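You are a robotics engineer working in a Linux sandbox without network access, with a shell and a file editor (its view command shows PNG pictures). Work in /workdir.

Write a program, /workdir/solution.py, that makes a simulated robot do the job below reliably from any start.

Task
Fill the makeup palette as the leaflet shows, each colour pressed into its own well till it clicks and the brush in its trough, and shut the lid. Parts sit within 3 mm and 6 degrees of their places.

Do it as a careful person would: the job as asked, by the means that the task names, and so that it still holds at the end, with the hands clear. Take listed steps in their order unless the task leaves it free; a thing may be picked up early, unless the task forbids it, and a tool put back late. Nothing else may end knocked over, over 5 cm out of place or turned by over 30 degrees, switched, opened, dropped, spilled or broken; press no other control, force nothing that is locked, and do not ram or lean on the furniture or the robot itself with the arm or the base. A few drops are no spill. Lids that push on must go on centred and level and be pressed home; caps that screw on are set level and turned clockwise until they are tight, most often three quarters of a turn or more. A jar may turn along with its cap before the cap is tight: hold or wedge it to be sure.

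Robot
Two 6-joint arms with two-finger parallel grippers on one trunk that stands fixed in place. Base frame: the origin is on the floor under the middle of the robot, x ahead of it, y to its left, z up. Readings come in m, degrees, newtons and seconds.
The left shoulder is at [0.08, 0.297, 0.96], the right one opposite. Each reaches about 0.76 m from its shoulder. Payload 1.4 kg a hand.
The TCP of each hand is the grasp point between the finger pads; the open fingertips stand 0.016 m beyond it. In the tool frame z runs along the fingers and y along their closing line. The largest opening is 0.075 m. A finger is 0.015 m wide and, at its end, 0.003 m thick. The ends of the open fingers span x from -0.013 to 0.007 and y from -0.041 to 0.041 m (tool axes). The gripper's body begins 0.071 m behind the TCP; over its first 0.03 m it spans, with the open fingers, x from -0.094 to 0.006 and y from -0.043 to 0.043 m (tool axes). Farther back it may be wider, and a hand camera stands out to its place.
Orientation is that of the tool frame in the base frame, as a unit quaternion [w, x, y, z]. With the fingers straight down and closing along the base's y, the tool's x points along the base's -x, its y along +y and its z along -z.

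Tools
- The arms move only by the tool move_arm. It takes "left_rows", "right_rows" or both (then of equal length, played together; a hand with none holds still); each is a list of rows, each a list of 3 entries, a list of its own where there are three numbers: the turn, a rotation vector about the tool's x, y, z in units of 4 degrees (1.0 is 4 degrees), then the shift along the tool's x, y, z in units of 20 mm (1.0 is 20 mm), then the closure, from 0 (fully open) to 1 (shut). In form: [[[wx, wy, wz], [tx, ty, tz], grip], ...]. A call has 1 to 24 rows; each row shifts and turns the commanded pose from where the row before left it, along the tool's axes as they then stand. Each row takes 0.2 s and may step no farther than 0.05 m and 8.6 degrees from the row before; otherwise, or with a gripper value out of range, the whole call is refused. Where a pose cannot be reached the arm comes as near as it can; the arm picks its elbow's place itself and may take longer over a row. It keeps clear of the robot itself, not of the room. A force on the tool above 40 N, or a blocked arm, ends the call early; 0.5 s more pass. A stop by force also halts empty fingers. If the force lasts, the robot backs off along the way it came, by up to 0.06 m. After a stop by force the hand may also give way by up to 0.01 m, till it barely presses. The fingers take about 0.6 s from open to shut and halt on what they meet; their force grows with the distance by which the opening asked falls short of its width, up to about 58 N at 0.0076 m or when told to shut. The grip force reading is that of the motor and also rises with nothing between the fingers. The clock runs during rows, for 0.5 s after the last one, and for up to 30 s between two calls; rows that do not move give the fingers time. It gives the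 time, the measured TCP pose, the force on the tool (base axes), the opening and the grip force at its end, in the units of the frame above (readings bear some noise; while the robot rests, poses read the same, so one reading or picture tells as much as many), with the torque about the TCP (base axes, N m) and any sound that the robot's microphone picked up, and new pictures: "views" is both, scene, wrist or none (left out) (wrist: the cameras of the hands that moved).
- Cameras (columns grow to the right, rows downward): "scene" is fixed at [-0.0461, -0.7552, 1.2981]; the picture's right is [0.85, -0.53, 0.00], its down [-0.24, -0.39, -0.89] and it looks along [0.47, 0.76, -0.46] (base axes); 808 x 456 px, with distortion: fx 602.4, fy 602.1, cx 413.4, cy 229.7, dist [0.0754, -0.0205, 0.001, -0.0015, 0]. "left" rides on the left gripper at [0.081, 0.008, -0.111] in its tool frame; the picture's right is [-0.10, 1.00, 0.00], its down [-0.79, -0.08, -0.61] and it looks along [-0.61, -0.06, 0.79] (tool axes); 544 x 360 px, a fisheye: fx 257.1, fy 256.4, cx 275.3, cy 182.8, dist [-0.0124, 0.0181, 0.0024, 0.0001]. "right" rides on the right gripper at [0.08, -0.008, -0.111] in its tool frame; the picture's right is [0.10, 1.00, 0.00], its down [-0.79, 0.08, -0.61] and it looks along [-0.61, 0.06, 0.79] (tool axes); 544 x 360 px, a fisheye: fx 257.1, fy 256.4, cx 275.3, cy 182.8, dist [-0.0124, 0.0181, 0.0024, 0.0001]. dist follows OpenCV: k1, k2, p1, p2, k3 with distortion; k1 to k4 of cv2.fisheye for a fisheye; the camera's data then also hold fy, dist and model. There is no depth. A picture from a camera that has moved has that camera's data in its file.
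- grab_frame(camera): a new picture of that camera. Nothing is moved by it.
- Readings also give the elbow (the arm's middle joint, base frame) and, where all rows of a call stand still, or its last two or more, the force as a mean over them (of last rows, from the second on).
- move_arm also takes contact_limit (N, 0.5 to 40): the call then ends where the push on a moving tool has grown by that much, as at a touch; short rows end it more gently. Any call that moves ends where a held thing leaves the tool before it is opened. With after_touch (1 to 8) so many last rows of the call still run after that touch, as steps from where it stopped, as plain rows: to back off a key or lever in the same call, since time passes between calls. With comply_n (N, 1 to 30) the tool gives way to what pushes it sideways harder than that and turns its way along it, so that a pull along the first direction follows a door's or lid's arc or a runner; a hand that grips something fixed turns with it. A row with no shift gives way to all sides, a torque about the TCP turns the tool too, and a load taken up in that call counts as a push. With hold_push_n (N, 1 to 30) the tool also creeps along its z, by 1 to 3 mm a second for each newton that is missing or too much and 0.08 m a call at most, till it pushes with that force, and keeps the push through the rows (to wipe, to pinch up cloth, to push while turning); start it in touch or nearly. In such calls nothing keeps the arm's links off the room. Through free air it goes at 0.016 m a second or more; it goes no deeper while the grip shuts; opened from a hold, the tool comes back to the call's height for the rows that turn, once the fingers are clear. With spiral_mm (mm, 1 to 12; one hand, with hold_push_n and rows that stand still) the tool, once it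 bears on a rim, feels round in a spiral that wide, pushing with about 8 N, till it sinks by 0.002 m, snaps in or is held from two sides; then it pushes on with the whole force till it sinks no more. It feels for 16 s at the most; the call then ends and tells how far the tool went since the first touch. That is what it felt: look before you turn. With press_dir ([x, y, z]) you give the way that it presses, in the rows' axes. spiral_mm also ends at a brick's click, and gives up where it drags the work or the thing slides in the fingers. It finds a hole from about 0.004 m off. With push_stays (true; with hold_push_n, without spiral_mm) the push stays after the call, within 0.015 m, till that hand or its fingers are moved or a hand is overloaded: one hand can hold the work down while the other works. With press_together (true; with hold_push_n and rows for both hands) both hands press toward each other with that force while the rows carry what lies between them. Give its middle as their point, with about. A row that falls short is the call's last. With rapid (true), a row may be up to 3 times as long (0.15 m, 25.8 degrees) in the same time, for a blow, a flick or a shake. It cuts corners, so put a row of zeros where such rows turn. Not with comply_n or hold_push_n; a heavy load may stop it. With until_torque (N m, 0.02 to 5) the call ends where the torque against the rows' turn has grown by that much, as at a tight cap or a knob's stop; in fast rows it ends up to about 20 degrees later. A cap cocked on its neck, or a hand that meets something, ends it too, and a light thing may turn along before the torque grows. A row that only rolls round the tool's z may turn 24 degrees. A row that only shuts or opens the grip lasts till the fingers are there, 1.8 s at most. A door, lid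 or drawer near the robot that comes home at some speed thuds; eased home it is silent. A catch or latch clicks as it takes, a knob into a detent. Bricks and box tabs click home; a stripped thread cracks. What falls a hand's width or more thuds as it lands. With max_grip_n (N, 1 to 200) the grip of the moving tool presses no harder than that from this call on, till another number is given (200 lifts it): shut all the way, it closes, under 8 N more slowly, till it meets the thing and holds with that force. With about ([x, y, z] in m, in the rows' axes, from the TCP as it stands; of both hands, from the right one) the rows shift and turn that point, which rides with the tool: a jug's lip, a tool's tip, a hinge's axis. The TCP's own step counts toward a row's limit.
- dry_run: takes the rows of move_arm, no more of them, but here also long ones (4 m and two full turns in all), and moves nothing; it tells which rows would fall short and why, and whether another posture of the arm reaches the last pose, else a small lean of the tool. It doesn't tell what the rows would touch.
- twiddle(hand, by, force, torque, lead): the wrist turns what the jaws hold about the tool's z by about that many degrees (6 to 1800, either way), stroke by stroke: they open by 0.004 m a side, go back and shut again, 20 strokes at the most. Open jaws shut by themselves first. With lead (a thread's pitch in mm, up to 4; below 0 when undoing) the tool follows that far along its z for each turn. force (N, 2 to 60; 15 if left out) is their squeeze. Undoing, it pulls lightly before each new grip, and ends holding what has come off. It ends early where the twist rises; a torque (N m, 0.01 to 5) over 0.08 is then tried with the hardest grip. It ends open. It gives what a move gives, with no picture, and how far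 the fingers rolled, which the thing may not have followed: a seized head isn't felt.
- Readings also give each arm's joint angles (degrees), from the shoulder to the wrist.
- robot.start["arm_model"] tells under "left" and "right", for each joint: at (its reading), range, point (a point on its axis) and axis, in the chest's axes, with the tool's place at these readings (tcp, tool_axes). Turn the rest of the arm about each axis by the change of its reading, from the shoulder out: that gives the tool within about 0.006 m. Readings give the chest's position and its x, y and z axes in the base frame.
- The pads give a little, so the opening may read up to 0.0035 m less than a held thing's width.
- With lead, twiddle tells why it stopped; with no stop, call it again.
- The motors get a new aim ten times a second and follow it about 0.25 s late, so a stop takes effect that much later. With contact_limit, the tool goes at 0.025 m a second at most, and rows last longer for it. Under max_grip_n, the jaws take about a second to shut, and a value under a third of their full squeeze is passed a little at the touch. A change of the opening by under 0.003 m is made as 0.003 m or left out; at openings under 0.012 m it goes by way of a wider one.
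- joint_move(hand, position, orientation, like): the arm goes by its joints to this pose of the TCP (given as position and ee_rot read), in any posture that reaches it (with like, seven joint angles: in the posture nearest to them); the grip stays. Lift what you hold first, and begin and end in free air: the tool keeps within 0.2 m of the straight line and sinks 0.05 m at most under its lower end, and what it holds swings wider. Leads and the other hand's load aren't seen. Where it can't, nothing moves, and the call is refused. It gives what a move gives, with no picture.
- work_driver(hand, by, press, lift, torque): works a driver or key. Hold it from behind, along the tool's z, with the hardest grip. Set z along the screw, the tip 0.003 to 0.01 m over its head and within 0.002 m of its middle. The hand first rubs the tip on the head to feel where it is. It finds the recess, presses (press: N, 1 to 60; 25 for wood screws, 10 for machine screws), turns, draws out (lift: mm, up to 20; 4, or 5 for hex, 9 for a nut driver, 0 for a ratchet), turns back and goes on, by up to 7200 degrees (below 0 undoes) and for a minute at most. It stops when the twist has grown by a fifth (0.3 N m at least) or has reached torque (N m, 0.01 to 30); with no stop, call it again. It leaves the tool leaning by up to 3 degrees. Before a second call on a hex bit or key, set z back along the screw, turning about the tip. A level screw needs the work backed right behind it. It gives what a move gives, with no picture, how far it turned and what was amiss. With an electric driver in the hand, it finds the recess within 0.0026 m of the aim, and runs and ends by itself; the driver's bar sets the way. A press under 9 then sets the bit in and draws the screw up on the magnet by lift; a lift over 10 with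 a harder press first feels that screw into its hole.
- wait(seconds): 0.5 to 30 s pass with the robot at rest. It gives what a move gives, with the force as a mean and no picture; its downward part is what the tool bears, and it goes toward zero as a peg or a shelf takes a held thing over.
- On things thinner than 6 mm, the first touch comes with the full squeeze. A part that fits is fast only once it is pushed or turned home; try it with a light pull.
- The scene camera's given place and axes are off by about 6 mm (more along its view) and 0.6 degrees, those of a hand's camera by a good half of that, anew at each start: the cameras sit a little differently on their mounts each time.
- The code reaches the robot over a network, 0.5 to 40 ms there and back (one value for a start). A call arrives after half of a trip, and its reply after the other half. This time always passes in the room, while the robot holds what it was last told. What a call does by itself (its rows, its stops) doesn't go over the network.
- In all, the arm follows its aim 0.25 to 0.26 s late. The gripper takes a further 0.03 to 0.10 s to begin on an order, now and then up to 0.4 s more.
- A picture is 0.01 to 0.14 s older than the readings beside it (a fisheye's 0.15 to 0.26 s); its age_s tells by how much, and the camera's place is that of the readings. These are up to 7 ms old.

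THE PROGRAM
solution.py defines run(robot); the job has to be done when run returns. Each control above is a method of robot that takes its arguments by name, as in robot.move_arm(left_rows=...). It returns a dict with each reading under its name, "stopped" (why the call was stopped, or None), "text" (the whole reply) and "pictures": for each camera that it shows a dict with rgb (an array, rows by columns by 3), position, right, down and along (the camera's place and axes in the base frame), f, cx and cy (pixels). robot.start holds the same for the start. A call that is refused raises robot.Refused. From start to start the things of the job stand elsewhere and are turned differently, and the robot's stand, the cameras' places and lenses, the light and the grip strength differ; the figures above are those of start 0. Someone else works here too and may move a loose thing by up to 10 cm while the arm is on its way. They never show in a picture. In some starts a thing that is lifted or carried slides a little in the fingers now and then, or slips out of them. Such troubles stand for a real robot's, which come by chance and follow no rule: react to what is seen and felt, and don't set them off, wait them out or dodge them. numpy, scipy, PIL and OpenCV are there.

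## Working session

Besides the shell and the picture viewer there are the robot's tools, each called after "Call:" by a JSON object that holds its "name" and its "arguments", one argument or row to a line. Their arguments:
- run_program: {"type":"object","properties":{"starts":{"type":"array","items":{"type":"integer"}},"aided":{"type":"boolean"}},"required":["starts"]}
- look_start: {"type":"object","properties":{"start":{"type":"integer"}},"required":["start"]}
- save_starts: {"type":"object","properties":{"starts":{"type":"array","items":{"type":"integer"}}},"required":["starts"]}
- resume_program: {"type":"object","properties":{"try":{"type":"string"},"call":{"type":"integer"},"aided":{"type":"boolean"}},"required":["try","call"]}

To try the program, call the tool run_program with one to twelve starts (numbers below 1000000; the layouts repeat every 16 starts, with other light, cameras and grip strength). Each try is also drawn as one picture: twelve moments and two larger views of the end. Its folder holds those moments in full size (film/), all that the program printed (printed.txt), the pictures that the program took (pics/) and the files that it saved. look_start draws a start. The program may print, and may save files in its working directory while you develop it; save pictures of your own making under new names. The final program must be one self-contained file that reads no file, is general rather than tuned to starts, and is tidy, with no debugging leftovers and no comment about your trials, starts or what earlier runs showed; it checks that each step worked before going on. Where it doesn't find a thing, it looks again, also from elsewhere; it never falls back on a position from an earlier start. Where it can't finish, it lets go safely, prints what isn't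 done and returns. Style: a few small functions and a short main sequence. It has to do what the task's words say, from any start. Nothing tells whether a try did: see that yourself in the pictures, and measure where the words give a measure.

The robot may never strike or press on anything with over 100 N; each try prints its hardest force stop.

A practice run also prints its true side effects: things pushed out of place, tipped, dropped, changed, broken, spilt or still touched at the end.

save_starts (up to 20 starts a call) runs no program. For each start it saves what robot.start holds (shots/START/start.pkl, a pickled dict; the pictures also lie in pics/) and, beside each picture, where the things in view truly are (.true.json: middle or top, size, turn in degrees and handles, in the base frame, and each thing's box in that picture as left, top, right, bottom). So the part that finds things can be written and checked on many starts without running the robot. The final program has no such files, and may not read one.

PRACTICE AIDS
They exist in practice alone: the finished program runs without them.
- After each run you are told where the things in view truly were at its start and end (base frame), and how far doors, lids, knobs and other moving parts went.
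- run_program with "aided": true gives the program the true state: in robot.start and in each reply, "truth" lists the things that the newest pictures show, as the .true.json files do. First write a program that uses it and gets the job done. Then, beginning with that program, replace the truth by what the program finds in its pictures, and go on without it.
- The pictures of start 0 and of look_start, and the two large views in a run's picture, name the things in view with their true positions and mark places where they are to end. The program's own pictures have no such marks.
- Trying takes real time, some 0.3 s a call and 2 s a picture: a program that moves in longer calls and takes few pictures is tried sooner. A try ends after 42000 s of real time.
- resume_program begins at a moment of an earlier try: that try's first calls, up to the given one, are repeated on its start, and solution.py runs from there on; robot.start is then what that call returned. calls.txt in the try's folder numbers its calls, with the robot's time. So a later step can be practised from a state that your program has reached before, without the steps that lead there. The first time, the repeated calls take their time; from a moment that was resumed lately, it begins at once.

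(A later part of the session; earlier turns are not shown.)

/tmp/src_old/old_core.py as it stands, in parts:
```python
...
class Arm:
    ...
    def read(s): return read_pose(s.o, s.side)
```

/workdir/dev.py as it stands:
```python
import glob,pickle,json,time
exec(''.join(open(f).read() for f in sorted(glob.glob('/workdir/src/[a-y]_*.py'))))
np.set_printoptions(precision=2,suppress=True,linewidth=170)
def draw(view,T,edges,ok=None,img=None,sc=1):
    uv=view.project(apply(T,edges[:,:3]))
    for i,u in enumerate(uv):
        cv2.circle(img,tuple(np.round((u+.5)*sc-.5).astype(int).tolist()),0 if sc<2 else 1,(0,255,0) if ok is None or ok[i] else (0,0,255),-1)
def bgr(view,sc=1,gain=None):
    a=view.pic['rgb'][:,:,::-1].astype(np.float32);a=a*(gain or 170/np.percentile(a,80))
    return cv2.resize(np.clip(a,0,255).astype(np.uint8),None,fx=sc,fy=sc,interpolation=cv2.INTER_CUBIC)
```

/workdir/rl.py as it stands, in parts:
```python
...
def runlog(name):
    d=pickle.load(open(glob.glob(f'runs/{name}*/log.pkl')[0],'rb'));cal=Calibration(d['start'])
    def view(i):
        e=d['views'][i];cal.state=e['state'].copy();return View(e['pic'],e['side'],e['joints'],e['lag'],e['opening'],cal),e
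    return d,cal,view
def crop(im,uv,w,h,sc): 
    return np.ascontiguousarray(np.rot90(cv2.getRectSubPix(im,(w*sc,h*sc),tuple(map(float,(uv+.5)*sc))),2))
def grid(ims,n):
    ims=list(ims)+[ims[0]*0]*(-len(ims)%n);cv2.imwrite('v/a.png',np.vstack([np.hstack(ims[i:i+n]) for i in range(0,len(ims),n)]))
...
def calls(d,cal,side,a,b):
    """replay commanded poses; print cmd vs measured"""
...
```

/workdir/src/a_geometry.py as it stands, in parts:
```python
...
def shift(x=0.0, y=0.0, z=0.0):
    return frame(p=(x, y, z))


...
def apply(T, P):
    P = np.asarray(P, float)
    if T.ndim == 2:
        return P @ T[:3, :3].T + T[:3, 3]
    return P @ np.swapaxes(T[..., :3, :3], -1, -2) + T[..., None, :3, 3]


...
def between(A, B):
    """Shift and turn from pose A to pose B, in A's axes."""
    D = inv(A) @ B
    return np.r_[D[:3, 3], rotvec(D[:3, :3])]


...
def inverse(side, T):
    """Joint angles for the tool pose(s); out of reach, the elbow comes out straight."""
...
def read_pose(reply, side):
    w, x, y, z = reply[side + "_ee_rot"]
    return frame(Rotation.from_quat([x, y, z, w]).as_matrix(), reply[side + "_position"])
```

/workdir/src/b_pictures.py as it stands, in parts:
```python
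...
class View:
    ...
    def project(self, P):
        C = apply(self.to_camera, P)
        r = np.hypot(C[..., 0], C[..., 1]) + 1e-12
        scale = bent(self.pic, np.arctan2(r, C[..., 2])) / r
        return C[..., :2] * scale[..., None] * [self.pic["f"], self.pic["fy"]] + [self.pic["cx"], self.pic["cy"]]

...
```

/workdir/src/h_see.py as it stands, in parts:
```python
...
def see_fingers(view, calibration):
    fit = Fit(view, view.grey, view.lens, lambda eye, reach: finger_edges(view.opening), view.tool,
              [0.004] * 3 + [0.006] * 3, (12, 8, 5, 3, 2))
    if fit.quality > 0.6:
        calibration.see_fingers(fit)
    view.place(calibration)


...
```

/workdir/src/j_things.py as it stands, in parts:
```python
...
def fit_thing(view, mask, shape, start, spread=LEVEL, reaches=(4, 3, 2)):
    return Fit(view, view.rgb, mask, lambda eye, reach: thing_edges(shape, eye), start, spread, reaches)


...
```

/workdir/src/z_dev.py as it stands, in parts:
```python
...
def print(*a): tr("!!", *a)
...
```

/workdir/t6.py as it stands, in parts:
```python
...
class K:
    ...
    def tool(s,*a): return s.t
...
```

```bash
cd /workdir && cat src/m_handle.py src/n_main.py src/z_dev.py; cat ed.py rl.py tr.sh build.sh
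```

```text
# ---------------------------------------------------------------- taking and leaving things

HELD_OPENING = {"square": 0.0272, "round": 0.0286, "brush": 0.012}


def squared(shape, pose):
    """A thing's pose in the tool frame once the fingers have drawn it to their middle and square to their pads."""
    up, y = unit(pose[:3, 2] * [1, 0, 1]), np.array([0, -1 if shape == "brush" and pose[1, 1] < 0 else 1, 0])
    return frame(np.c_[np.cross(y, up), y, up], apply(pose, (0, 0, HEIGHT / 2)) * [1, 0, 1]) @ shift(z=-HEIGHT / 2)


def hover(scene, arm, thing, grip):
    """Bring the open hand over a thing and make sure that it is still there."""
    planned = thing.pose @ grip
    travel(scene, arm, backed(planned))
    view = look(scene, arm)
    pose = refit(view, table_mask(view, scene), thing.shape, thing.pose, LEVEL, 0.008)
    seen = notice(view, scene, *around(thing.pose, 0.17))
    thing.lost = pose is None and thing not in seen
    if pose is not None:
        thing.move_to(levelled(pose))
    if thing.lost or np.linalg.norm(between(planned, thing.pose @ grip) * [1, 1, 1, 0.07, 0.07, 0.07]) > 0.025:
        raise Trouble("the thing has moved")


def straddle(scene, arm, thing, grip):
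    """Feel for the table on both sides of a thing, look again and rise to the height for gripping."""
    arm.settle(backed(thing.pose @ grip, 0.02), 0.004, 2)
    arm.touch(shift(z=-GRIP_HEIGHT) @ thing.pose @ grip)
    if apply(arm.pose, arm.fingertips)[:, 2].min() > TABLE + 0.009:
        raise Trouble("a finger has landed on something")
    arm.feel(arm.fingertips, TABLE)
    view, floor = arm.look(), apply(arm.pose, arm.fingertips)[:, 2].min()
    pose = refit(view, table_mask(view, scene), thing.shape, levelled(thing.pose, floor), RESTING, 0.004)
    thing.move_to(levelled(thing.pose if pose is None else pose, floor))
    if abs(arm.settle(thing.pose @ grip, (0.004, 0.004, 0.0017), 8)[2]) > 0.0025:
        raise Trouble("the fingers are at the wrong height")


def pick_up(scene, arm, thing, turn, tilt):
    grip, askew = GRIPS[thing.shape][turn] @ HOLDS[tilt], turn >= len(TURNS[thing.shape])
    arm.grip(SPAN[thing.shape] + ASKEW_SPAN * askew)
    hover(scene, arm, thing, grip)
    straddle(scene, arm, thing, grip)
    held, span = inv(arm.pose) @ thing.pose, arm.opening
    arm.grip(0, max_grip_n=30)
    if not -0.003 < arm.opening - HELD_OPENING[thing.shape] < (0.014 if askew else 0.002):
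        arm.grip(span)
        raise Trouble("the grip has missed")
    arm.load, arm.held = thing, held if askew else squared(thing.shape, held)
    arm.slide(backed(arm.pose, 0.03), 0.01)


def let_go(arm):
    """Ease off, open just enough and draw the fingers up."""
    arm.slide(arm.pose)
    arm.load.pose, arm.load = arm.pose @ arm.held, None
    arm.grip(arm.opening + 0.012)
    arm.lift(0.025)


def put_down(scene, arm, spot):
    thing = arm.load
    travel(scene, arm, backed(spot @ inv(arm.held), 0.035))
    check_load(look(scene, arm), arm)
    arm.touch(spot @ inv(arm.held))
    arm.feel(apply(arm.held, corners(thing.shape)), TABLE)
    let_go(arm)
    thing.pose = levelled(thing.pose)


def put_by(scene, arm):
    """Leave the load on the nearest free spot that it can be taken from again."""
    spots = np.array(free_spots(scene, arm.load, [scene.palette]))[:, None] @ TURNS[arm.load.shape]
    G = spots @ inv(arm.held)
    cost = worst(scene, arm.side, [G, backed(G)], SPAN[arm.load.shape], scene.obstacles(arm.side, scene.palette))
    put_down(scene, arm, spots[np.unravel_index((cost + 3 * gap(G, arm.pose)).argmin(), cost.shape)])


def relay(scene, thing, spot, carry):
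    _, side, taking, leaving, tilt = carry
    arm = take_arm(scene, side)
    pick_up(scene, arm, thing, taking, tilt)
    put_down(scene, arm, spot @ GRIPS[thing.shape][leaving] @ inv(GRIPS[thing.shape][taking]))


# ---------------------------------------------------------------- filling a well

def feel_rim(arm, well):
    """Rest the load on the well's rim; gives the height at which its underside is then thought to be."""
    aside = shift(y=0.007) if arm.load.shape == "brush" else shift(-0.008)
    arm.touch(well @ aside @ inv(arm.held))
    height = (arm.pose @ arm.held)[2, 3]
    arm.lift(0.012)
    return height


def ease_in(arm, well, way):
    """Dip a corner in, slide it into the well's corner and lay the load level; tells whether it has sunk in."""
    def at(back, lean, depth):
        return shift(z=-depth) @ well @ tipped(arm.load.shape, way, back, lean) @ inv(arm.held)
    push, parts = well[:3, :3] @ unit(np.r_[way, 0.0]), np.linspace(0.2, 1, 5)
    arm.settle(at(1, 1, -0.008), 0.003, 2)
    depth = arm.touch(at(1, 1, 0.0035), 0.008, beyond=False) + 0.0035
    arm.follow([at(1 - 1.25 * f, 1, depth) for f in parts], np.outer(parts, 2.3 * push))
    arm.follow([at(0, 1 - f, depth) for f in parts] + [at(0, 0, depth)] * 2,
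               [2 * push - f * UP for f in parts] + [-2.5 * UP] * 2, rest=1)
    for force in (4, 6):
        if (arm.pose @ arm.held)[2, 3] > well[2, 3] - 0.003 and arm.support < 6:
            arm.follow([at(0, 0, depth)], -force * UP, rest=1)
    return (arm.pose @ arm.held)[2, 3] < well[2, 3] - 0.0025


def set_in(scene, arm, k):
    """Bring the load into well k and leave it there."""
    shape, tried = SHAPES[k], np.zeros(len(WAYS))
    for attempt in range(5):
        cost = well_costs(scene, arm.side, k, scene.palette, inv(arm.held)[None])[:1 if shape == "brush" else None, 0]
        if not np.isfinite(cost.min()):
            raise Trouble("the well can't be reached with this grip")
        if attempt == 0:
            turned = cost.min(1).argmin()
        way = (cost[turned] + tried).argmin()
        tried[way] += 1
        travel(scene, arm, backed(well_frame(scene.palette, k) @ TURNS[shape][turned] @ inv(arm.held), 0.035))
        view = look(scene, arm)
        check_load(view, arm)
        need_palette(view, scene, arm)
        rim = feel_rim(arm, well_frame(scene.palette, k) @ TURNS[shape][turned])
        sunk = ease_in(arm, levelled(well_frame(scene.palette, k), rim) @ TURNS[shape][turned], WAYS[way])
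        scene.calibration.palette_moved(scene.palette, 0.0005)
        if sunk:
            return let_go(arm)
        arm.slide(arm.pose)
        arm.lift(0.025)
    raise Trouble("the thing doesn't go into its well")


def press_home(scene, arm, k):
    """Press a pan that lies in its well till it snaps in."""
    top = apply(well_frame(scene.palette, k), (0, 0, WELL_FLOOR + HEIGHT - PALETTE_TOP))
    _, pose = plan_press(scene, arm.side, top, arm.pose)
    arm.grip(0)
    travel(scene, arm, backed(pose, 0.02))
    arm.settle(backed(pose, 0.01), 0.003, 2)
    arm.touch(pose)
    clicked = arm.press("snap")
    arm.lift(0.03)
    return clicked


def fill(scene, k, carry):
    _, side, taking, _, tilt = carry
    arm, thing = take_arm(scene, side), scene.things[k]
    pick_up(scene, arm, thing, taking, tilt)
    arm.heard = ""
    set_in(scene, arm, k)
    thing.seated = True
    if not press_home(scene, arm, k) and thing.shape != "brush":
        raise Trouble("no click")


# ---------------------------------------------------------------- the palette and its lid

def drag(scene, arm, palettes, rib):
    """Pinch a rib of the palette and draw the palette through the poses."""
    arm.grip(0.043)
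    travel(scene, arm, backed(scene.palette @ rib))
    need_palette(look(scene, arm), scene, arm)
    arm.settle(backed(scene.palette @ rib, 0.015), 0.003)
    arm.touch(scene.palette @ rib)
    arm.grip(0, max_grip_n=40)
    pinched, hand = 0.013 < arm.opening < 0.022, inv(scene.palette) @ arm.pose
    try:
        if not pinched:
            raise Trouble("the rib is not between the fingers")
        path = [blend(palettes[0], palettes[-1], f) @ hand for f in np.linspace(0, 1, 15)[1:]]
        pull = unit(path[-1][:3, 3] - path[0][:3, 3]) * 5
        arm.follow(path, pull - 3 * UP)
        for _ in range(2):
            miss = (path[-1] - arm.pose)[:3, 3] * [1, 1, 0]
            if np.linalg.norm(miss) > 0.01:
                pull = unit(miss) * (np.linalg.norm(pull) + 2)
                arm.follow([path[-1]] * 2, pull - 3 * UP)
        arm.slide(arm.pose)
    finally:
        scene.palette_lost = True
        scene.calibration.palette_moved(levelled(arm.pose @ inv(hand)), 0.02)
        arm.grip(0.04)
        arm.lift(0.05)
    need_palette(look(scene, arm), scene, arm)


def shut_lid(scene):
    cost, side, first, spot = plan_closing(scene, scene.palette)
    if not np.isfinite(cost):
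        raise Trouble("the lid is out of reach")
    arm = take_arm(scene, side)
    arm.grip(0)
    travel(scene, arm, backed(first, 0.04))
    arm.settle(first, 0.005, 2)
    arm.heard, axes = "", frame(first[:3, :3])
    arm.follow([tip_at(apply(lid_frame(scene.palette, angle), spot), axes) for angle in np.arange(scene.lid - 0.1, 0.1, -0.08)])
    scene.lid = rad(8)
    arm.lift(0.02)
    top = apply(lid_frame(scene.palette, 0), LID_SPOT)
    _, pose = plan_press(scene, side, top, arm.pose)
    travel(scene, arm, backed(pose, 0.05))
    arm.touch(pose)
    clicked = arm.press("click")
    arm.lift(0.04)
    if not clicked:
        raise Trouble("the lid has not clicked")
    scene.lid = 0


# ---------------------------------------------------------------- the job

def make_room(scene):
    """Drag the palette to a better place, if there is one; tells whether it did."""
    plan = plan_drag(scene, scene.rng)
    if plan:
        palettes, side, rib, cleared = plan
        for k in cleared:
            _, spot, carry = plan_relay(scene, k, palettes, scene.rng)
            if spot is None:
                raise Trouble("there is no room for the palette")
            relay(scene, scene.things[k], spot, carry)
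        drag(scene, take_arm(scene, side), palettes, rib)
    return bool(plan)


def work_toward(scene, k):
    """Put thing k into its well, or else do what has to come first."""
    thing = scene.things[k]
    if thing.lost:
        return find_again(scene, thing)
    if worth_dragging(scene, k) and make_room(scene):
        return
    taking, setting = grip_costs(scene, thing, thing.pose, scene.palette), setting_costs(scene, k, scene.palette)
    carry = match(thing.shape, taking, setting)
    if carry[0] > taking_cost(scene, thing, scene.palette) + setting.min() + 0.8:
        cost, *plan = plan_relay(scene, k, [scene.palette], scene.rng)
        if cost < carry[0]:
            return relay(scene, thing, *plan)
    if not np.isfinite(carry[0]):
        thing.lost = True
        raise Trouble("a thing or its well is out of reach")
    fill(scene, k, carry)


def free_hands(scene):
    """Get both hands empty and into free air."""
    for arm in scene.arms.values():
        if arm.load and arm.opening < HELD_OPENING[arm.load.shape] - 0.004:
            arm.load.pose, arm.load.lost, arm.load = levelled(arm.pose @ arm.held), True, None
        if arm.adrift or arm.pose[2, 3] < TABLE + 0.05:
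            arm.lift(0.04)
            arm.find_command()
        if arm.load:
            put_by(scene, arm)


def next_step(scene):
    free_hands(scene)
    if not scene.things:
        survey(scene)
    elif scene.palette_lost:
        find_palette(scene)
    elif scene.empty:
        work_toward(scene, scene.empty[0])
    else:
        shut_lid(scene)


def run(robot):
    calibration = Calibration(robot.start)
    scene = Scene(calibration, {side: Arm(robot, side, calibration) for side in SIDES})
    tries = np.zeros(len(WELLS) + 1)
    while scene.lid and tries.max() < 14:
        tries[len(scene.empty)] += 1
        try:
            next_step(scene)
        except (Trouble, robot.Refused) as trouble:
            print("Trouble:", trouble)
    for arm in scene.arms.values():
        park(scene, arm)


# ======== dev harness
import pickle, time, traceback, functools
np.set_printoptions(precision=1, suppress=True, linewidth=200)
LOG, TRACE, DEV = [], [], dict(depth=0, t=0, truth=[])
def tr(*a):
    line = "%6.1f %3d " % (DEV["t"], len(LOG)) + " " * DEV["depth"] + " ".join(("%.2f" % x if isinstance(x, (float, np.floating)) else str(x)) for x in a)
    with open("trace.txt", "a") as f: f.write(line + "\n")
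class Spy:
    def __init__(s, r): s.r, s.start, s.Refused = r, r.start, r.Refused
    def __getattr__(s, n):
        def call(**k):
            o = getattr(s.r, n)(**k); DEV["t"] = o.get("t", DEV["t"])
            if o.get("pictures") and "truth" in o: DEV["truth"] = o["truth"]
            LOG.append(dict(name=n, kw=k, o={a: b for a, b in o.items() if a not in ("text", "pictures")}))
            if o.get("stopped") or o.get("heard"): tr("**", o.get("stopped"), o.get("heard"))
            for key in o:
                if "out of reach" in key: tr("**", key, o[key])
            return o
        return call
def pp(P): return "(%.3f,%.3f,%.0f)" % (P[0, 3], P[1, 3], np.degrees(heading(P)))
def true_near(p, names=("pan", "brush")):
    T = [t for t in DEV["truth"] if any(n in t["name"] for n in names) and "yaw" in t]
    return min(T, key=lambda t: np.linalg.norm(np.array(t["centre"]) - p)) if T else None
def true_palette():
    t = true_near(np.zeros(3), ("makeup",))
    return t and lying(*t["centre"][:2], rad(t["yaw"]))
def spy(owner, name, before=None, after=None):
    f = owner[name] if isinstance(owner, dict) else getattr(owner, name)
    @functools.wraps(f)
    def g(*a, **k):
        if before: tr(name, *before(*a, **k))
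        DEV["depth"] += bool(before); t0 = time.process_time()
        try: r = f(*a, **k)
        finally: DEV["depth"] -= bool(before)
        if after: tr(name, "->", *after(r, *a, **k), *(["cpu %.0f" % (time.process_time() - t0)] if time.process_time() - t0 > 3 else []))
        return r
    if isinstance(owner, dict): owner[name] = g
    else: setattr(owner, name, g)
VIEWS = []
def saw(v, arm):
    VIEWS.append(dict(pic=v.pic, side=v.side, joints=v.joints, lag=v.lag, opening=v.opening, state=arm.calibration.state.copy(), call=len(LOG), held=arm.held if arm.load else None, shape=arm.load and arm.load.shape, truth=DEV["truth"], tool=v.tool))
    return ["#%d" % (len(VIEWS) - 1), arm.side]
def load_err(r, view, arm):
    T = view.tool @ arm.held; c = apply(T, (0, 0, .0065)); t = true_near(c); P = true_palette(); S = DEV["scene"]
    h = between(inv(hold(0)), arm.held)
    out = [r, "x,y,z", apply(inv(arm.held), PAD) * 1000, "tilt", np.degrees(np.arccos(T[2, 2]))]
    if t and P is not None: out += ["err vs palette", (apply(inv(S.palette), c) - apply(inv(P), t["centre"])) * 1000, "true tilt", t["tilt"]]
    return out
def pal_err(r, view, scene, arm):
    P = true_palette(); return [r, "surprise", scene.calibration.surprise] + ([] if P is None else [between(P, scene.palette)[[0, 1, 5]] * [1000, 1000, 57.3]])
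def tilt_of(T): return "yaw %.0f tilt %.0f" % (np.degrees(heading(T @ DOWN)), np.degrees(np.arcsin(-T[2, 0])) * -1)
G_ = globals()
spy(Arm, "look", None, saw)
spy(Arm, "settle", None, lambda r, *a, **k: [r * 1000])
spy(Arm, "touch", None, lambda r, arm, goal, *a, **k: [r * 1000, "err", (arm.pose[:3, 3] - goal[:3, 3]) * 1000, "F", arm.support])
spy(Arm, "feel", None, lambda r, arm, *a: [r, arm.calibration.surprise])
spy(Arm, "press", None, lambda r, arm, *a: [r, "max F", max(e["o"][arm.side + "_contact_force"][2] for e in LOG[-4:])])
spy(G_, "route", None, lambda r, scene, arm, goal: [arm.side, len(r), goal[:3, 3] * 1000, tilt_of(goal)])
spy(G_, "check_load", None, load_err)
spy(G_, "check_palette", None, pal_err)
spy(G_, "notice", None, lambda r, view, scene, *a: [[scene.things.index(t) for t in r]])
spy(G_, "pick_up", lambda scene, arm, thing, turn, tilt: [scene.things.index(thing), pp(thing.pose), turn], lambda r, scene, arm, thing, *a: [arm.opening * 1000, apply(inv(arm.held), PAD) * 1000])
spy(G_, "put_down", lambda scene, arm, spot: [pp(spot)])
spy(G_, "set_in", lambda scene, arm, k: [k])
spy(G_, "ease_in", lambda arm, well, way: [way], lambda r, arm, well, way: [r, between(well, arm.pose @ arm.held) * [1000, 1000, 1000, 57, 57, 57], "F", arm.support])
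spy(G_, "press_home", lambda scene, arm, k: [k], lambda r, *a: [r])
spy(G_, "drag", lambda scene, arm, palettes, rib: [arm.side, pp(palettes[0]), pp(palettes[-1])], lambda r, scene, *a: [pp(scene.palette)])
spy(G_, "shut_lid", lambda scene: [])
spy(G_, "look_at", lambda *a, **k: [])
spy(G_, "tour", lambda *a, **k: [])
spy(G_, "find_things", lambda *a, **k: [], lambda r, *a: [pp(t.pose) for t in r])
spy(G_, "plan_drag", None, lambda r, *a: [r and (pp(r[0][-1]), r[1], r[3])])
spy(G_, "plan_relay", None, lambda r, *a: [r[0]])
spy(G_, "fill", lambda scene, k, carry: [k, carry[0], carry[1], np.degrees(TILTS[carry[4]])])
spy(G_, "refit", None, lambda r, *a: [r is not None])
_print = print
def print(*a): tr("!!", *a)
spy(G_, "survey", lambda scene: DEV.update(scene=scene) or [])
_run = run
def run(robot):
    try: _run(Spy(robot))
    except Exception: tr(traceback.format_exc()); _print(traceback.format_exc()[-600:])
    finally:
        pickle.dump(dict(start=robot.start, log=LOG, views=VIEWS), open("log.pkl", "wb")); S = DEV["scene"]
        _print("END t", DEV["t"], "calls", len(LOG), "empty", S.empty, "lid", S.lid)
def sub(f,*pairs):
    f='/workdir/src/'+f+'.py';s=open(f).read()
    for a,b in pairs:
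        assert s.count(a)==1,(f,a,s.count(a))
        s=s.replace(a,b)
    open(f,'w').write(s)
def cut(f,a,b,new):
    f='/workdir/src/'+f+'.py';s=open(f).read();i=s.index(a);j=s.index(b,i) if b else len(s);open(f,'w').write(s[:i]+new+s[j:])
from dev import *
import sys
def runlog(name):
    d=pickle.load(open(glob.glob(f'runs/{name}*/log.pkl')[0],'rb'));cal=Calibration(d['start'])
    def view(i):
        e=d['views'][i];cal.state=e['state'].copy();return View(e['pic'],e['side'],e['joints'],e['lag'],e['opening'],cal),e
    return d,cal,view
def crop(im,uv,w,h,sc): 
    return np.ascontiguousarray(np.rot90(cv2.getRectSubPix(im,(w*sc,h*sc),tuple(map(float,(uv+.5)*sc))),2))
def grid(ims,n):
    ims=list(ims)+[ims[0]*0]*(-len(ims)%n);cv2.imwrite('v/a.png',np.vstack([np.hstack(ims[i:i+n]) for i in range(0,len(ims),n)]))
class FA: pass
def scene_of(cal,e,seated=(),leaf=None):
    S=Scene(cal,{});S.things=[Thing(s,np.eye(4),None) for s in SHAPES]
    for k in seated: S.things[k].seated=True;S.things[k].pose=well_frame(S.palette,k)@shift(z=-.006)
    a=FA();a.load=Thing(e['shape'],None,None) if e['shape'] else None;a.held=e['held']
    S.leaflet=standing(.9,.9,0) if leaf is None else leaf
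    return S,a
def up(im): return np.ascontiguousarray(np.rot90(im,2))
def calls(d,cal,side,a,b):
    """replay commanded poses; print cmd vs measured"""
    cmd=read_pose(d['start'],side);cal.state=[e for e in d['views'] if e['call']<=a+1][-1]['state']
    for i,e in enumerate(d['log'][:b]):
        o=e['o']
        if e['name']=='joint_move' and e['kw']['hand']==side: cmd=read_pose(d['log'][i-1]['o'],side)
        rows=e['kw'].get(side+'_rows',[])
        for w,t,g in rows: cmd=nudge(cmd,np.r_[np.array(t)*.02,np.array(w)*rad(4)])
        if o.get('stopped'): cmd=read_pose(o,side)
        if i>=a:
            q=inverse(side,read_pose(o,side));qc=inverse(side,cmd);T=cal.tool(side,q,np.tanh((qc-q)/.002))
            print(i,len(rows),'p',T[:3,3]*1000,'cmd-meas',(cmd[:3,3]-read_pose(o,side)[:3,3])*1000,'dq',np.degrees(qc-q),'F',np.array(o[side+'_contact_force']),'op %.1f'%(o[side+'_opening']*1000))
#!/bin/bash
# usage: tr.sh RUN [before] [after]: context of each trouble
for d in /workdir/runs/$1*; do echo "== $d"; grep -v "route ->" $d/trace.txt | grep -B${2:-5} -A${3:-0} -E '!!|Traceback|\*\* [^N]' | cut -c1-170; done
#!/bin/bash
# usage: build.sh [dev]   (dev adds the logging harness)
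cd /workdir; cat src/[a-y]_*.py ${1:+src/z_dev.py} > solution.py; python3 -m py_compile solution.py
```

```bash
cd /workdir && ls runs | tail -12; grep -n -B14 -A8 "blocked" runs/022_start23*/trace.txt | cut -c1-190 | head -70; grep -h "press ->" runs/02[12]*/trace.txt | awk '{print $5,$8}' | sort | uniq -c | sort -k2 | tr '\n' ';'
```

```text
019_start47
020_start16
021_start16
021_start17
021_start18
021_start20
022_start17
022_start19
022_start21
022_start22
022_start23
022_start24
64- 101.0  60  set_in 0
65- 101.0  60   route -> right 3 [617.5 -44.3 809.9] yaw -3 tilt -39
66- 105.1  62   look -> #16 right
67- 105.1  62   check_load -> 0.42 x,y,z [-0.   0.  13.5] tilt 0.33 err vs palette [ 0.5 -7.  -0.2] true tilt 1
68- 105.1  62   check_palette -> True surprise 3.47 [ 6.1  3.5 -0.3]
69- 111.1  67   touch -> 10.00 err [ 2.5  3.1 -0.8] F 4.50
70- 112.0  68   ease_in (-1, 1)
71- 114.3  70    settle -> [2.7 3.  4.4]
72- 116.2  72    touch -> 1.00 err [ 0.1 -1.3 -0.3] F 1.80
73- 120.0  74   ease_in -> True [-4.5  0.4 -4.4 -0.8  0.3  0.3] F 2.70
74- 123.8  77  press_home 0
75- 126.1  78   route -> right 3 [619.  -51.  792.7] yaw 24 tilt -40
76- 129.4  80   settle -> [ 1.9 -1.1  1.4]
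77- 136.4  86   touch -> 13.00 err [6.3 2.8 2.6] F 4.20
78: 143.6  93   ** stopped in row 2 (right hand): the arm was blocked (hand on something outside); the commanded pose is now the measured one None
79: 143.6  93 !! Trouble: stopped in row 2 (right hand): the arm was blocked (hand on something outside); the commanded pose is now the measured one
80- 145.7  95 fill 1 0.69 right 33.00
81- 145.7  95  pick_up 1 (0.464,-0.123,80) 3
82- 146.9  96   route -> right 3 [ 450.  -120.1  813.3] yaw -10 tilt -33
83- 150.8  98   look -> #17 right
84- 150.8  98   refit -> True
85- 150.8  98   notice -> [1, 4, 5, 7, 10]
86- 153.0  99   settle -> [2.7 0.5 2.3]
87- 156.0 102   touch -> 4.00 err [-2.2  0.9  0.4] F 4.20
      1 False 31.60;      1 False 32.70;      1 False 33.00;      1 True 12.80;      1 True 14.10;      2 True 14.20;      1 True 14.30;      1 True 14.40;      2 True 14.50;      1 True 14.60;      1 True 14.80;      1 True 15.10;      2 True 15.30;      1 True 15.60;      2 True 15.70;      2 True 15.80;      1 True 16.20;      2 True 16.30;      1 True 16.40;      1 True 16.80;      1 True 17.00;      2 True 17.40;      1 True 17.70;      1 True 17.80;      2 True 17.90;      1 True 18.00;      1 True 18.20;      1 True 18.30;      1 True 18.40;      1 True 18.50;      2 True 18.60;      2 True 18.90;      3 True 19.00;      1 True 19.10;      1 True 19.30;      1 True 19.40;      4 True 19.50;      2 True 19.60;      3 True 19.70;      2 True 19.90;      2 True 20.10;      2 True 20.20;      1 True 21.10;      3 True 21.20;      1 True 21.40;      2 True 21.70;      1 True 21.90;      1 True 22.00;      1 True 22.10;      1 True 22.20;      1 True 23.30;      1 True 23.90;      1 True 24.00;      1 True 8.30;      1 True 9.80;
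```

```bash
cd /workdir && export OMP_NUM_THREADS=1 OPENBLAS_NUM_THREADS=1 && cat > t2.py <<'E'
from rl import *
np.set_printoptions(precision=1,suppress=True,linewidth=200)
d,cal,view=runlog('022_start23')
calls(d,cal,'right',77,95)
print(np.degrees(inverse('right',read_pose(d['log'][86]['o'],'right'))))
E
python3 t2.py; grep -h -A5 "press_home [0-9]" runs/02[12]*/trace.txt | grep -E "route|touch|press ->" | cut -c12-120 | paste - - - | awk '{$1=$1};1' | sed 's/route ->//; s/touch ->//' | awk '{for(i=1;i<=NF;i++) if($i=="tilt" && ($(i+1)<-25||$(i+1)>5)) print}'
```

```text
77 1 p [618.  -41.1 800.4] cmd-meas [ 3.3 -0.6  6.1] dq [-0.2 -0.3 -0.5  0.1 -0.1  0. ] F [10.3  5.8 -0.8] op 0.0
78 8 p [617.4 -47.1 795.2] cmd-meas [ -2.1  -3.5 -11.3] dq [-0.2  0.9  0.4 -0.3  0.   0.4] F [-0.7 -0.8  2.5] op 0.0
79 2 p [618.  -47.7 780.9] cmd-meas [ 3.7 -0.7 -2.6] dq [-0.1  0.7 -0.6 -0.6 -0.4 -0. ] F [-9.8 -4.9  1.4] op 0.0
80 1 p [620.4 -47.  780.6] cmd-meas [-0.2 -0.2 -6. ] dq [-0.1  1.  -0.9  0.5  0.2 -0. ] F [-3.8 -1.9  1.8] op 0.0
81 3 p [624.  -46.7 776. ] cmd-meas [ -2.5  -1.4 -11.4] dq [-0.1  1.1 -0.  -0.2  0.2  0.1] F [-3.5 -0.6  1.5] op 0.0
82 2 p [624.5 -46.4 775.6] cmd-meas [ -5.5  -2.3 -16.3] dq [-0.1  1.5 -0.   0.3  0.3  0.2] F [-0.3 -0.5  3.1] op 0.0
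83 3 p [625.6 -45.8 775.7] cmd-meas [ -5.8  -2.5 -17.7] dq [-0.   1.7 -0.2  0.5  0.2  0. ] F [-0.4  0.2  3.4] op 0.0
84 4 p [625.9 -44.9 775.9] cmd-meas [ -6.8  -3.4 -21.7] dq [-0.1  2.  -0.1  0.3  0.2  0. ] F [2.8 1.  2.7] op 0.0
85 5 p [628.1 -45.2 775. ] cmd-meas [ -8.1  -3.6 -23.3] dq [-0.   2.2 -0.3  0.8  0.2 -0. ] F [-5.3 -2.4  4.2] op 0.0
86 2 p [628.4 -47.4 772.9] cmd-meas [-34.7 -15.3 -55. ] dq [ 0.1  3.4  1.9  3.9 -0.   0.1] F [0.1 0.4 8.2] op 0.0
87 2 p [628.8 -46.  771.1] cmd-meas [-54.8 -25.1 -79.1] dq [ 0.   5.1  2.5  6.8  0.  -0.1] F [-2.5 -1.4 11.2] op 0.0
88 2 p [632.  -45.5 767.8] cmd-meas [ -78.4  -35.6 -100.2] dq [ 0.   6.4  3.  10.8  0.2 -0. ] F [-0.5 -1.7 13.6] op 0.0
89 2 p [638.2 -49.5 759.7] cmd-meas [-105.6  -43.1 -114.7] dq [ 0.2  7.   3.9 15.2  1.1 -0.1] F [ 1.9  0.6 16.3] op 0.0
90 2 p [636.3 -50.7 756.1] cmd-meas [-126.3  -52.4 -131.5] dq [ 0.3  8.6  4.7 17.   0.9 -0.3] F [ 1.9 -0.7 18.4] op 0.0
91 2 p [635.8 -49.8 754.5] cmd-meas [-149.3  -64.1 -148.5] dq [ 0.2 10.2  5.6 19.3  1.  -0.4] F [-1.5 -2.1 22.5] op 0.0
92 2 p [646.3 -45.4 766.7] cmd-meas [0. 0. 0.] dq [0. 0. 0. 0. 0. 0.] F [-12.4  -5.8   5. ] op 0.0
93 4 p [635.2 -48.  781.1] cmd-meas [12.6  4.6 36.7] dq [-0.  -4.2  3.5 -5.7 -0.3  0. ] F [ 6.8  2.3 -3.4] op 0.0
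94 0 p [636.4 -50.6 779.4] cmd-meas [-0.1  0.7  1.9] dq [ 0.1 -0.1 -0.2  0.3 -0.1 -0.1] F [ 1.6  1.2 -0.2] op 0.0
[ 25.   63.9 -28.8 -78.8  -0.1   1.1]
 left 3 [504.2 -30.9 793.8] yaw -6 tilt -32  1.00 err [ 1.8 -4.6 6.4] F 2.90 press -> True max F 23.90
 left 3 [517.1 -8.8 793.8] yaw -4 tilt -32  1.00 err [-0.3 -2.2 3.8] F 5.40 press -> True max F 21.10
 left 3 [518.2 -46.9 792.7] yaw -37 tilt -40  1.00 err [ 0.4 -3.8 4.1] F 4.30 press -> True max F 12.80
 left 3 [ 425.1 -123.3 793.8] yaw -49 tilt -32  1.00 err [ 3. -1.1 4.3] F 3.70 press -> True max F 16.20
 left 3 [ 464.5 -110.6 792.7] yaw -15 tilt -40  1.00 err [ 0. -2.9 4.3] F 4.10 press -> True max F 15.80
 left 2 [ 421.6 -103.8 793.8] yaw -18 tilt -32  1.00 err [-1.5 -1.2 4.1] F 2.70 press -> True max F 18.60
 right 2 [582. -91.4 793.8] yaw 52 tilt -32  1.00 err [ 3.6 -0.4 2.4] F 3.20 press -> True max F 17.00
 left 3 [549.3 45. 793.8] yaw 3 tilt -32  1.00 err [ 1.4 -2.5 4.2] F 2.90 press -> True max F 20.10
 left 3 [548.5 5.2 793.8] yaw -31 tilt -32  4.00 err [-0.5 -3.1 3. ] F 4.10 press -> True max F 20.20
 right 2 [547.3 -43.5 793.8] yaw -3 tilt -32  1.00 err [ 2.2 -0.6 2.8] F 1.80 press -> True max F 15.60
 left 2 [501.1 -39.8 793.8] yaw -7 tilt -32  1.00 err [ 3.2 -1. 4.4] F 4.50 press -> True max F 19.50
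 right 3 [619. -51. 792.7] yaw 24 tilt -40  13.00 err [6.3 2.8 2.6] F 4.20 route -> right 2 [618. -95.5 793.8] yaw 20 tilt -32
 right 3 [619. -51. 792.7] yaw 24 tilt -40  13.00 err [6.3 2.8 2.6] F 4.20 route -> right 2 [618. -95.5 793.8] yaw 20 tilt -32
 1.00 err [1.7 1.2 3.5] F 1.70 press -> True max F 16.30  left 2 [555.6 21.4 793.8] yaw 1 tilt -32
 1.00 err [ 1.1 -3.1 3.6] F 2.10 press -> True max F 18.60  left 3 [555.1 -17.8 792.7] yaw -33 tilt -40
 1.00 err [ 2.7 -0.5 2.6] F 4.00 press -> True max F 15.80  left 3 [511.2 -23.8 793.8] yaw -5 tilt -32
 1.00 err [ 1.4 -3.8 3.4] F 3.00 press -> True max F 19.00  left 3 [510.6 -61.5 792.7] yaw -39 tilt -40
```

```bash
cd /workdir && export OMP_NUM_THREADS=1 OPENBLAS_NUM_THREADS=1 && cat dev.py | head -40; for d in runs/02[12]*; do echo $d; grep -E "check_load|ease_in ->" $d/trace.txt | sed -E 's/.*check_load -> ([0-9.]+) .*true tilt ([0-9]+).*/q\1 t\2/; s/.*ease_in -> (True|False) \[ *([-0-9.]+) +([-0-9.]+) +([-0-9.]+).*/[\2 \3]/' | tr '\n' ' '; echo; done
```

```text
import glob,pickle,json,time
exec(''.join(open(f).read() for f in sorted(glob.glob('/workdir/src/[a-y]_*.py'))))
np.set_printoptions(precision=2,suppress=True,linewidth=170)
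def draw(view,T,edges,ok=None,img=None,sc=1):
    uv=view.project(apply(T,edges[:,:3]))
    for i,u in enumerate(uv):
        cv2.circle(img,tuple(np.round((u+.5)*sc-.5).astype(int).tolist()),0 if sc<2 else 1,(0,255,0) if ok is None or ok[i] else (0,0,255),-1)
def bgr(view,sc=1,gain=None):
    a=view.pic['rgb'][:,:,::-1].astype(np.float32);a=a*(gain or 170/np.percentile(a,80))
    return cv2.resize(np.clip(a,0,255).astype(np.uint8),None,fx=sc,fy=sc,interpolation=cv2.INTER_CUBIC)
runs/021_start16
q1.00 t0 [-2.5 1.7] q1.00 t1 [-2.1 1.7] q0.81 t0 [-3.2 0.2] q0.97 t0 [-4.9 0.2] q0.59 t1 [-0.5 1.3] q1.00 t1 [-4.3 1.2] q1.00 t1 [-2.1 1.1] q0.85 t1 [-3.2 0.8] q0.94 t0 q0.82 t1 q0.97 t1 q0.97 t1 [0.7 2.2] q0.37 t2 [4.4 3.] q1.00 t0 [-1.7 2.1] q1.00 t0 [-2.2 2.] q0.77 t1 q0.66 t1 q0.81 t0 q0.56 t1 q0.88 t0 q0.68 t2 q0.97 t0 q0.75 t2 q0.77 t0 [1.4 0.5] 
runs/021_start17

runs/021_start18
q0.92 t1 [-1.8 2.5] q0.96 t0 [-2.7 1.8] q0.96 t1 [-1.5 2.3] q1.00 t1 [-1.2 2.2] q0.81 t0 [-3.4 1.] q0.74 t0 [-5.1 1.8] q0.96 t1 [-3.3 0.] q0.78 t1 [-4. 0.6] q0.94 t0 q0.97 t1 [-1.8 1.7] q0.91 t1 [-1.9 2.1] q0.97 t0 [-2.3 0.8] q0.88 t1 [-2.5 0.7] q0.91 t0 q0.88 t1 q0.84 t1 q0.79 t1 q0.81 t1 [0.7 0.6] 
runs/021_start20
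q0.25 t1 [-4. 1.4] q0.92 t1 [-1.4 1.9] q0.88 t0 [-1.7 1.1] q1.00 t1 [-2. 1.6] q0.89 t1 [-3. 3.] q0.97 t1 [-2.7 2.4] q1.00 t1 q0.86 t1 [-3. 0.7] q0.93 t1 q0.82 t1 [-1.7 -0.8] q0.81 t1 [-2.4 2.2] q0.42 t1 [1.1 0.4] q0.87 t1 [-2.6 0.2] q0.91 t1 [-2.4 0.5] q0.93 t1 [-4.7 1.1] 
runs/022_start17
q0.16 t1 q0.96 t0 [-1.8 1.7] q1.00 t1 [-2.6 1.2] q0.96 t1 [-2.5 1.4] q0.92 t1 [-0.6 -0.4] q0.88 t1 [-1.6 0.9] q0.62 t0 [-8.8 1.4] 
runs/022_start19
q0.96 t1 [-1.2 1.2] q0.96 t0 [-1.1 1.7] q0.97 t0 [-0. 1.9] q1.00 t0 [0.8 1.9] q0.86 t0 [-2.6 1.] q0.30 t1 [-3.8 0.7] q0.60 t1 [-1.9 1.1] q0.89 t1 [-3.6 -1.] q0.18 t1 [-4.3 2.] q0.97 t0 [-2.3 1.6] q0.82 t0 [-3.6 -1.2] q0.88 t0 [-0.9 -1.1] 
runs/022_start21
q0.91 t1 q0.92 t0 [-2.5 -0.2] q1.00 t0 q0.75 t1 [-1.1 -0.1] 
runs/022_start22
q0.96 t1 [-3.9 1.6] q0.92 t1 [-0.6 2.7] q1.00 t1 q1.00 t1 [-0.9 1.2] q1.00 t0 q1.00 t0 [-1.6 0.5] q0.59 t1 [-2. -2.1] q0.74 t1 [-3.1 -0.6] q0.96 t0 [-2.1 2.] q1.00 t0 [-4.7 -1.3] q1.00 t0 [-2.8 1.4] 
runs/022_start23
q0.86 t0 q0.42 t1 [-4.5 0.4] q0.96 t0 [-2. -0.2] 
runs/022_start24
q0.96 t1 [-2.1 1.9] q1.00 t2 [-3.3 -0.7] q1.00 t1 [-0.7 0.2] q0.33 t1 [-2.5 0.1] q1.00 t0 q1.00 t1 [-1.2 1.] q1.00 t1 [-2.6 2.9] q1.00 t1 [-2. 1.1] q1.00 t0 [-4.5 -1.2] q1.00 t1 q1.00 t1 [-1.8 1.2] 
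```

```bash
cd /workdir && export OMP_NUM_THREADS=1 OPENBLAS_NUM_THREADS=1 && grep -B16 -A10 "ease_in -> True \[-8.8" runs/022_start17*/trace.txt | cut -c1-150; cat > t2.py <<'E'
from rl import *
ims=[]
for name in ('022_start23','022_start17','022_start19','021_start20'):
    d,cal,view=runlog(name)
    for i,e in enumerate(d['views']):
        if e['shape']:
            v,e=view(i);see_fingers(v,cal)
            f=fit_thing(v,v.open,e['shape'],v.tool@e['held'],[0.0015, 0.0005, 0.001, 0.01, 0.015, 0.01],(4,3,2))
            if f.quality<0.65:
                im=bgr(v,3);draw(v,v.tool@e['held'],f.edges,None,im,3)
                c=crop(im,v.project(apply(v.tool@e['held'],(0,0,.006))),90,90,3);cv2.putText(c,name[-2:]+' #%d %.2f'%(i,f.quality),(3,14),0,.5,(0,255,255));ims.append(c)
grid(ims[:10],5)
E
python3 t2.py
```

```text
 567.4 341   settle -> [ 3.9 -2.4  2.2]
 569.4 343   touch -> 1.00 err [-3.5  1.5  0.9] F 9.20
 569.4 343   feel -> True 0.52
 570.2 344   look -> #65 left
 570.2 344   refit -> False
 571.2 345   settle -> [ 1.9 -2.2  1.2]
 573.8 347  pick_up -> 27.40 [-1.8  0.  10.9]
 573.8 347  set_in 5
 573.8 347   route -> left 2 [366.4 -47.2 809.8] yaw 9 tilt -12
 578.7 349   look -> #66 left
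 578.7 349   check_load -> 0.62 x,y,z [-1.8  0.  10.9] tilt 0.24 err vs palette [-1.3 -9.   1.8] true tilt 0
 578.7 349   check_palette -> True surprise 0.64 [-1.3 -1.5  0.7]
 582.2 352   touch -> 4.00 err [ 2.  -0.   1.3] F 3.50
 583.2 353   ease_in (-1, 1)
 584.5 354    settle -> [ 1.2 -1.3  1.8]
 586.3 356    touch -> 1.00 err [-1.2  0.5 -2.9] F 1.60
 589.9 358   ease_in -> True [-8.8  1.4 -4.6  0.1  1.  -0.3] F 2.60
 592.7 361  press_home 5
 594.8 362   route -> left 2 [369.7 -46.8 795.2] yaw 12 tilt -12
 596.6 364   settle -> [ 2.   2.2 -1.4]
 599.5 367   touch -> 4.00 err [-1.4 -3.1  3.1] F 4.10
 603.1 371   ** None snap
 604.4 372   press -> True max F 19.70
 605.8 373  press_home -> True
 605.8 373 fill 6 0.38 right 19.00
 605.8 373  route -> left 2 [ 240.  300. 1000.] yaw 0 tilt 0
 609.3 374  pick_up 6 (0.255,0.011,41) 1
```

View /workdir/v/a.png

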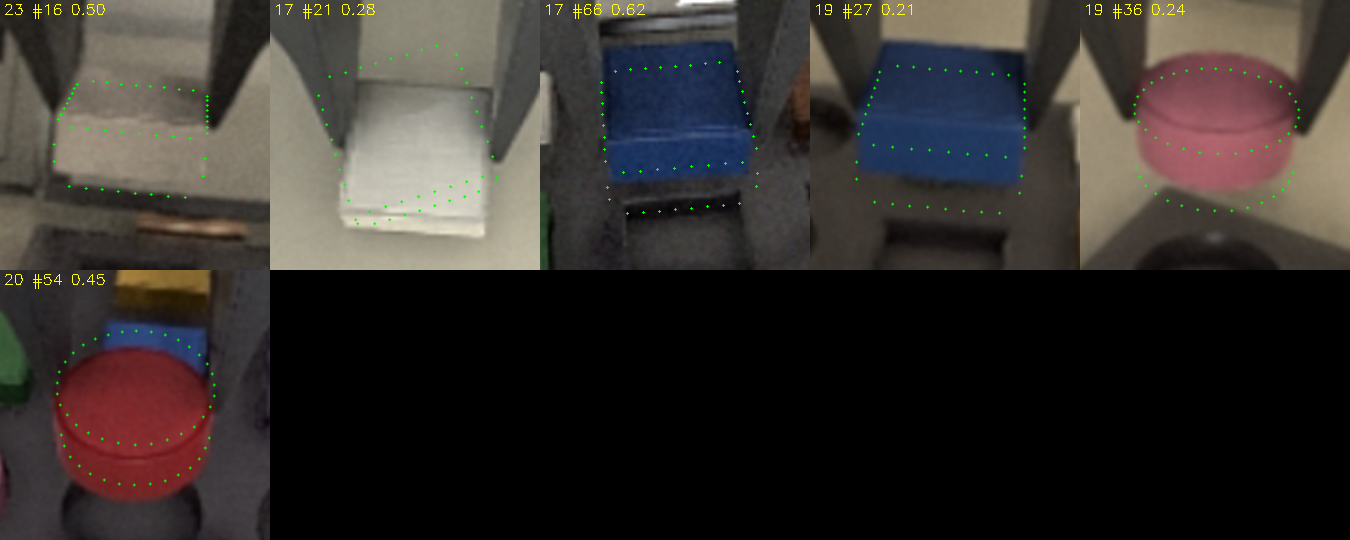

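```bash
cd /workdir && for k in "19 27" "19 36"; do set -- $k; grep -B10 -A1 "look -> #$2 " runs/022_start$1*/trace.txt | cut -c1-130; echo; done;  grep -B10 -A1 "look -> #54 " runs/021_start20*/trace.txt | cut -c1-130
```

```text
 290.4 216   notice -> [5, 6]
 292.7 217   settle -> [ 2.9 -3.3  0.9]
 297.1 221   touch -> 7.00 err [-1.2  2.4  1.3] F 5.20
 297.1 221   feel -> True 1.12
 297.9 222   look -> #26 right
 297.9 222   refit -> True
 301.4 226   settle -> [-0.7 -1.8 -1.1]
 304.3 228  pick_up -> 26.90 [ 1.1  0.  14. ]
 304.3 228  set_in 5
 304.3 228   route -> right 3 [ 515.2 -121.4  812.1] yaw -9 tilt -26
 308.7 230   look -> #27 right
 308.7 230   check_load -> 0.30 x,y,z [ 1.1  0.  14. ] tilt 0.45 err vs palette [ 1.8 -1.7 -4. ] true tilt 1

 447.5 336   notice -> [8]
 450.0 337   settle -> [-0.7  1.8  2.1]
 452.1 339   touch -> 1.00 err [ 1.1 -0.9  2.2] F 9.00
 452.1 339   feel -> True 3.00
 452.9 340   look -> #35 right
 452.9 340   refit -> True
 454.9 342   settle -> [-1.   1.3 -1.2]
 457.6 344  pick_up -> 28.30 [-0.8  0.  14.2]
 457.6 344  set_in 8
 457.6 344   route -> right 2 [564.1 -85.1 812.2] yaw 14 tilt -26
 461.3 346   look -> #36 right
 461.3 346   check_load -> 0.18 x,y,z [-0.8  0.  14.2] tilt 0.32 err vs palette [ 6.3 -0.9 -3.3] true tilt 1

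 602.7 447   look -> #52 right
 602.7 447   notice -> [9]
 604.5 448   settle -> [-0.4 -0.7  0.6]
 606.8 450   touch -> 1.00 err [-3.1  0.   0.3] F 3.70
 606.8 450   feel -> True 0.06
 607.5 451   look -> #53 right
 609.0 453   settle -> [-2.  -0.9  0.4]
 611.8 455  pick_up -> 28.20 [ 1.9  0.  11.6]
 611.8 455  set_in 9
 611.8 455   route -> right 3 [319.9  -0.4 810.6] yaw -0 tilt -12
 617.7 457   look -> #54 right
 617.7 457   check_load -> 0.42 x,y,z [ 1.9  0.  11.6] tilt 0.26 err vs palette [-1.1  0.   4.6] true tilt 1
```

```bash
cd /workdir && export OMP_NUM_THREADS=1 OPENBLAS_NUM_THREADS=1 && cat > t2.py <<'E'
from rl import *
import re
np.set_printoptions(precision=1,suppress=True,linewidth=200)
ims=[];t0=time.time();n=0
for r in sorted(glob.glob('runs/02[12]*')):
    name=r[5:]
    d,cal,view=runlog(name);tr=open(r+'/trace.txt').read()
    for i,e in enumerate(d['views']):
        if e['shape']:
            v,e=view(i);see_fingers(v,cal);n+=1
            sp=[0.0015, 0.0005, 0.001, 0.01, 0.015, 0.01];T=v.tool@e['held']
            f=fit_thing(v,v.open,e['shape'],T,sp,(4,3,2))
            fs=[(fit_thing(v,v.open,e['shape'],T@shift(x,0,z),sp,(4,3,2)),np.hypot(x,1.5*z)) for x in np.arange(-.008,.009,.004) for z in (-.003,0,.003)]
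            g=max(fs,key=lambda a:a[0].merit*(1-12*a[1]))[0]
            dd=between(f.pose if f.quality>.7 else T,g.pose)[:3]*1000
            m=re.search(r'look -> #%d .*?(ease_in -> \w+ \[[^\]]*\]|look ->)'%i,tr,re.S)
            if np.linalg.norm(dd)>1.5:
                print(name[-7:],i,e['shape'],'q %.2f -> %.2f'%(f.quality,g.quality),'merit %.2f -> %.2f'%(f.merit,g.merit),dd,m and m.group(1)[11:32])
                im=bgr(v,3);draw(v,g.pose,g.edges,g.matched,im,3)
                c=crop(im,v.project(apply(g.pose,(0,0,.006))),74,74,3);cv2.putText(c,name[-2:]+' #%d %.2f'%(i,g.quality),(3,14),0,.5,(0,255,255));ims.append(c)
print(n,(time.time()-t0)/n)
grid(ims[:24],6)
E
python3 t2.py
```

```text
start16 19 square q 0.78 -> 0.96 merit 0.27 -> 0.34 [ 1.2 -0.1 -0.9] True [-3.2  0.2 -3.6 
start16 25 square q 0.63 -> 0.93 merit 0.18 -> 0.29 [-2.4  0.2 -2.2] True [-0.5  1.3 -3.9 
start16 60 round q 0.37 -> 0.97 merit 0.13 -> 0.36 [-3.3  0.1 -1.3] True [ 4.4  3.  -4.5 
start16 69 brush q 0.77 -> 1.00 merit 0.28 -> 0.36 [-5.3  0.  -1.8] 
start16 70 brush q 0.66 -> 0.81 merit 0.15 -> 0.19 [-3.   0.2 -3.5] 
start16 83 brush q 0.81 -> 0.94 merit 0.29 -> 0.35 [-5.3 -0.1  1.7] 
start16 84 brush q 0.56 -> 0.78 merit 0.13 -> 0.19 [-3.3  0.3 -3.4] 
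start16 97 brush q 0.84 -> 0.93 merit 0.28 -> 0.35 [ 2.4 -0.2  2.6] 
start16 98 brush q 0.68 -> 0.84 merit 0.15 -> 0.20 [ 4.6  0.3 -2.7] 
start16 125 brush q 0.77 -> 0.94 merit 0.28 -> 0.34 [-6.   0.2 -1.4] True [ 1.4  0.5 -4.2 
start18 21 square q 0.85 -> 1.00 merit 0.33 -> 0.39 [ 3.8 -0.1 -2. ] True [-1.2  2.2 -4.4 
start18 32 square q 0.70 -> 0.93 merit 0.25 -> 0.32 [ 1.6 -0.1 -1.1] True [-5.1  1.8 -4.3 
start18 38 square q 0.93 -> 1.00 merit 0.34 -> 0.37 [ 1.2  0.1 -3.2] True [-4.   0.6 -4.4 
start18 92 brush q 0.81 -> 0.87 merit 0.29 -> 0.33 [-3.1 -0.1 -0.2] True [ 0.7  0.6 -6.4 
start20 25 square q 0.85 -> 1.00 merit 0.29 -> 0.33 [ 3.2 -0.2 -1.9] True [-1.7  1.1 -3.9 
start20 42 square q 0.89 -> 1.00 merit 0.28 -> 0.31 [ 2.8 -0.2 -2.5] True [-3.   0.7 -3.9 
start20 54 round q 0.45 -> 0.86 merit 0.15 -> 0.30 [-3.3  0.2 -1. ] True [ 1.1  0.4 -4.3 
start17 21 square q 0.28 -> 0.44 merit 0.07 -> 0.10 [-4.  -0.2 -3. ] 
start17 38 square q 0.81 -> 0.93 merit 0.28 -> 0.31 [ 1.7 -0.2 -2.6] True [-1.6  0.9 -3.9 
start17 66 square q 0.62 -> 1.00 merit 0.18 -> 0.36 [ 7.6  0.  -0.1] True [-8.8  1.4 -4.6 
start19 24 square q 0.79 -> 1.00 merit 0.28 -> 0.34 [ 2.6  0.2 -1.8] True [-2.6  1.  -3.9 
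start19 27 square q 0.21 -> 1.00 merit 0.05 -> 0.32 [3.8 0.3 3.4] True [-3.8  0.7 -3.1 
start19 30 square q 0.74 -> 0.88 merit 0.25 -> 0.29 [-1.6  0.1  1. ] True [-1.9  1.1 -4.6 
start19 36 round q 0.24 -> 0.91 merit 0.07 -> 0.25 [4.5 0.2 1.3] True [-4.3  2.  -7.6 
start21 15 square q 0.79 -> 0.88 merit 0.22 -> 0.25 [ 2.5  0.1 -0.7] 
start21 24 square q 0.75 -> 0.96 merit 0.24 -> 0.34 [-0.5  0.   1.5] True [-1.1 -0.1 -4.5 
start22 31 square q 0.59 -> 0.85 merit 0.20 -> 0.27 [-1.1 -0.1  3.7] False [-2.  -2.1  2.8
start23 16 square q 0.50 -> 0.87 merit 0.17 -> 0.24 [3.4 0.  1.5] True [-4.5  0.4 -4.4 
start24 19 square q 0.41 -> 0.88 merit 0.13 -> 0.32 [3.1 0.4 3.2] True [-2.5  0.1 -2.9 
105 0.10672365597316197
```

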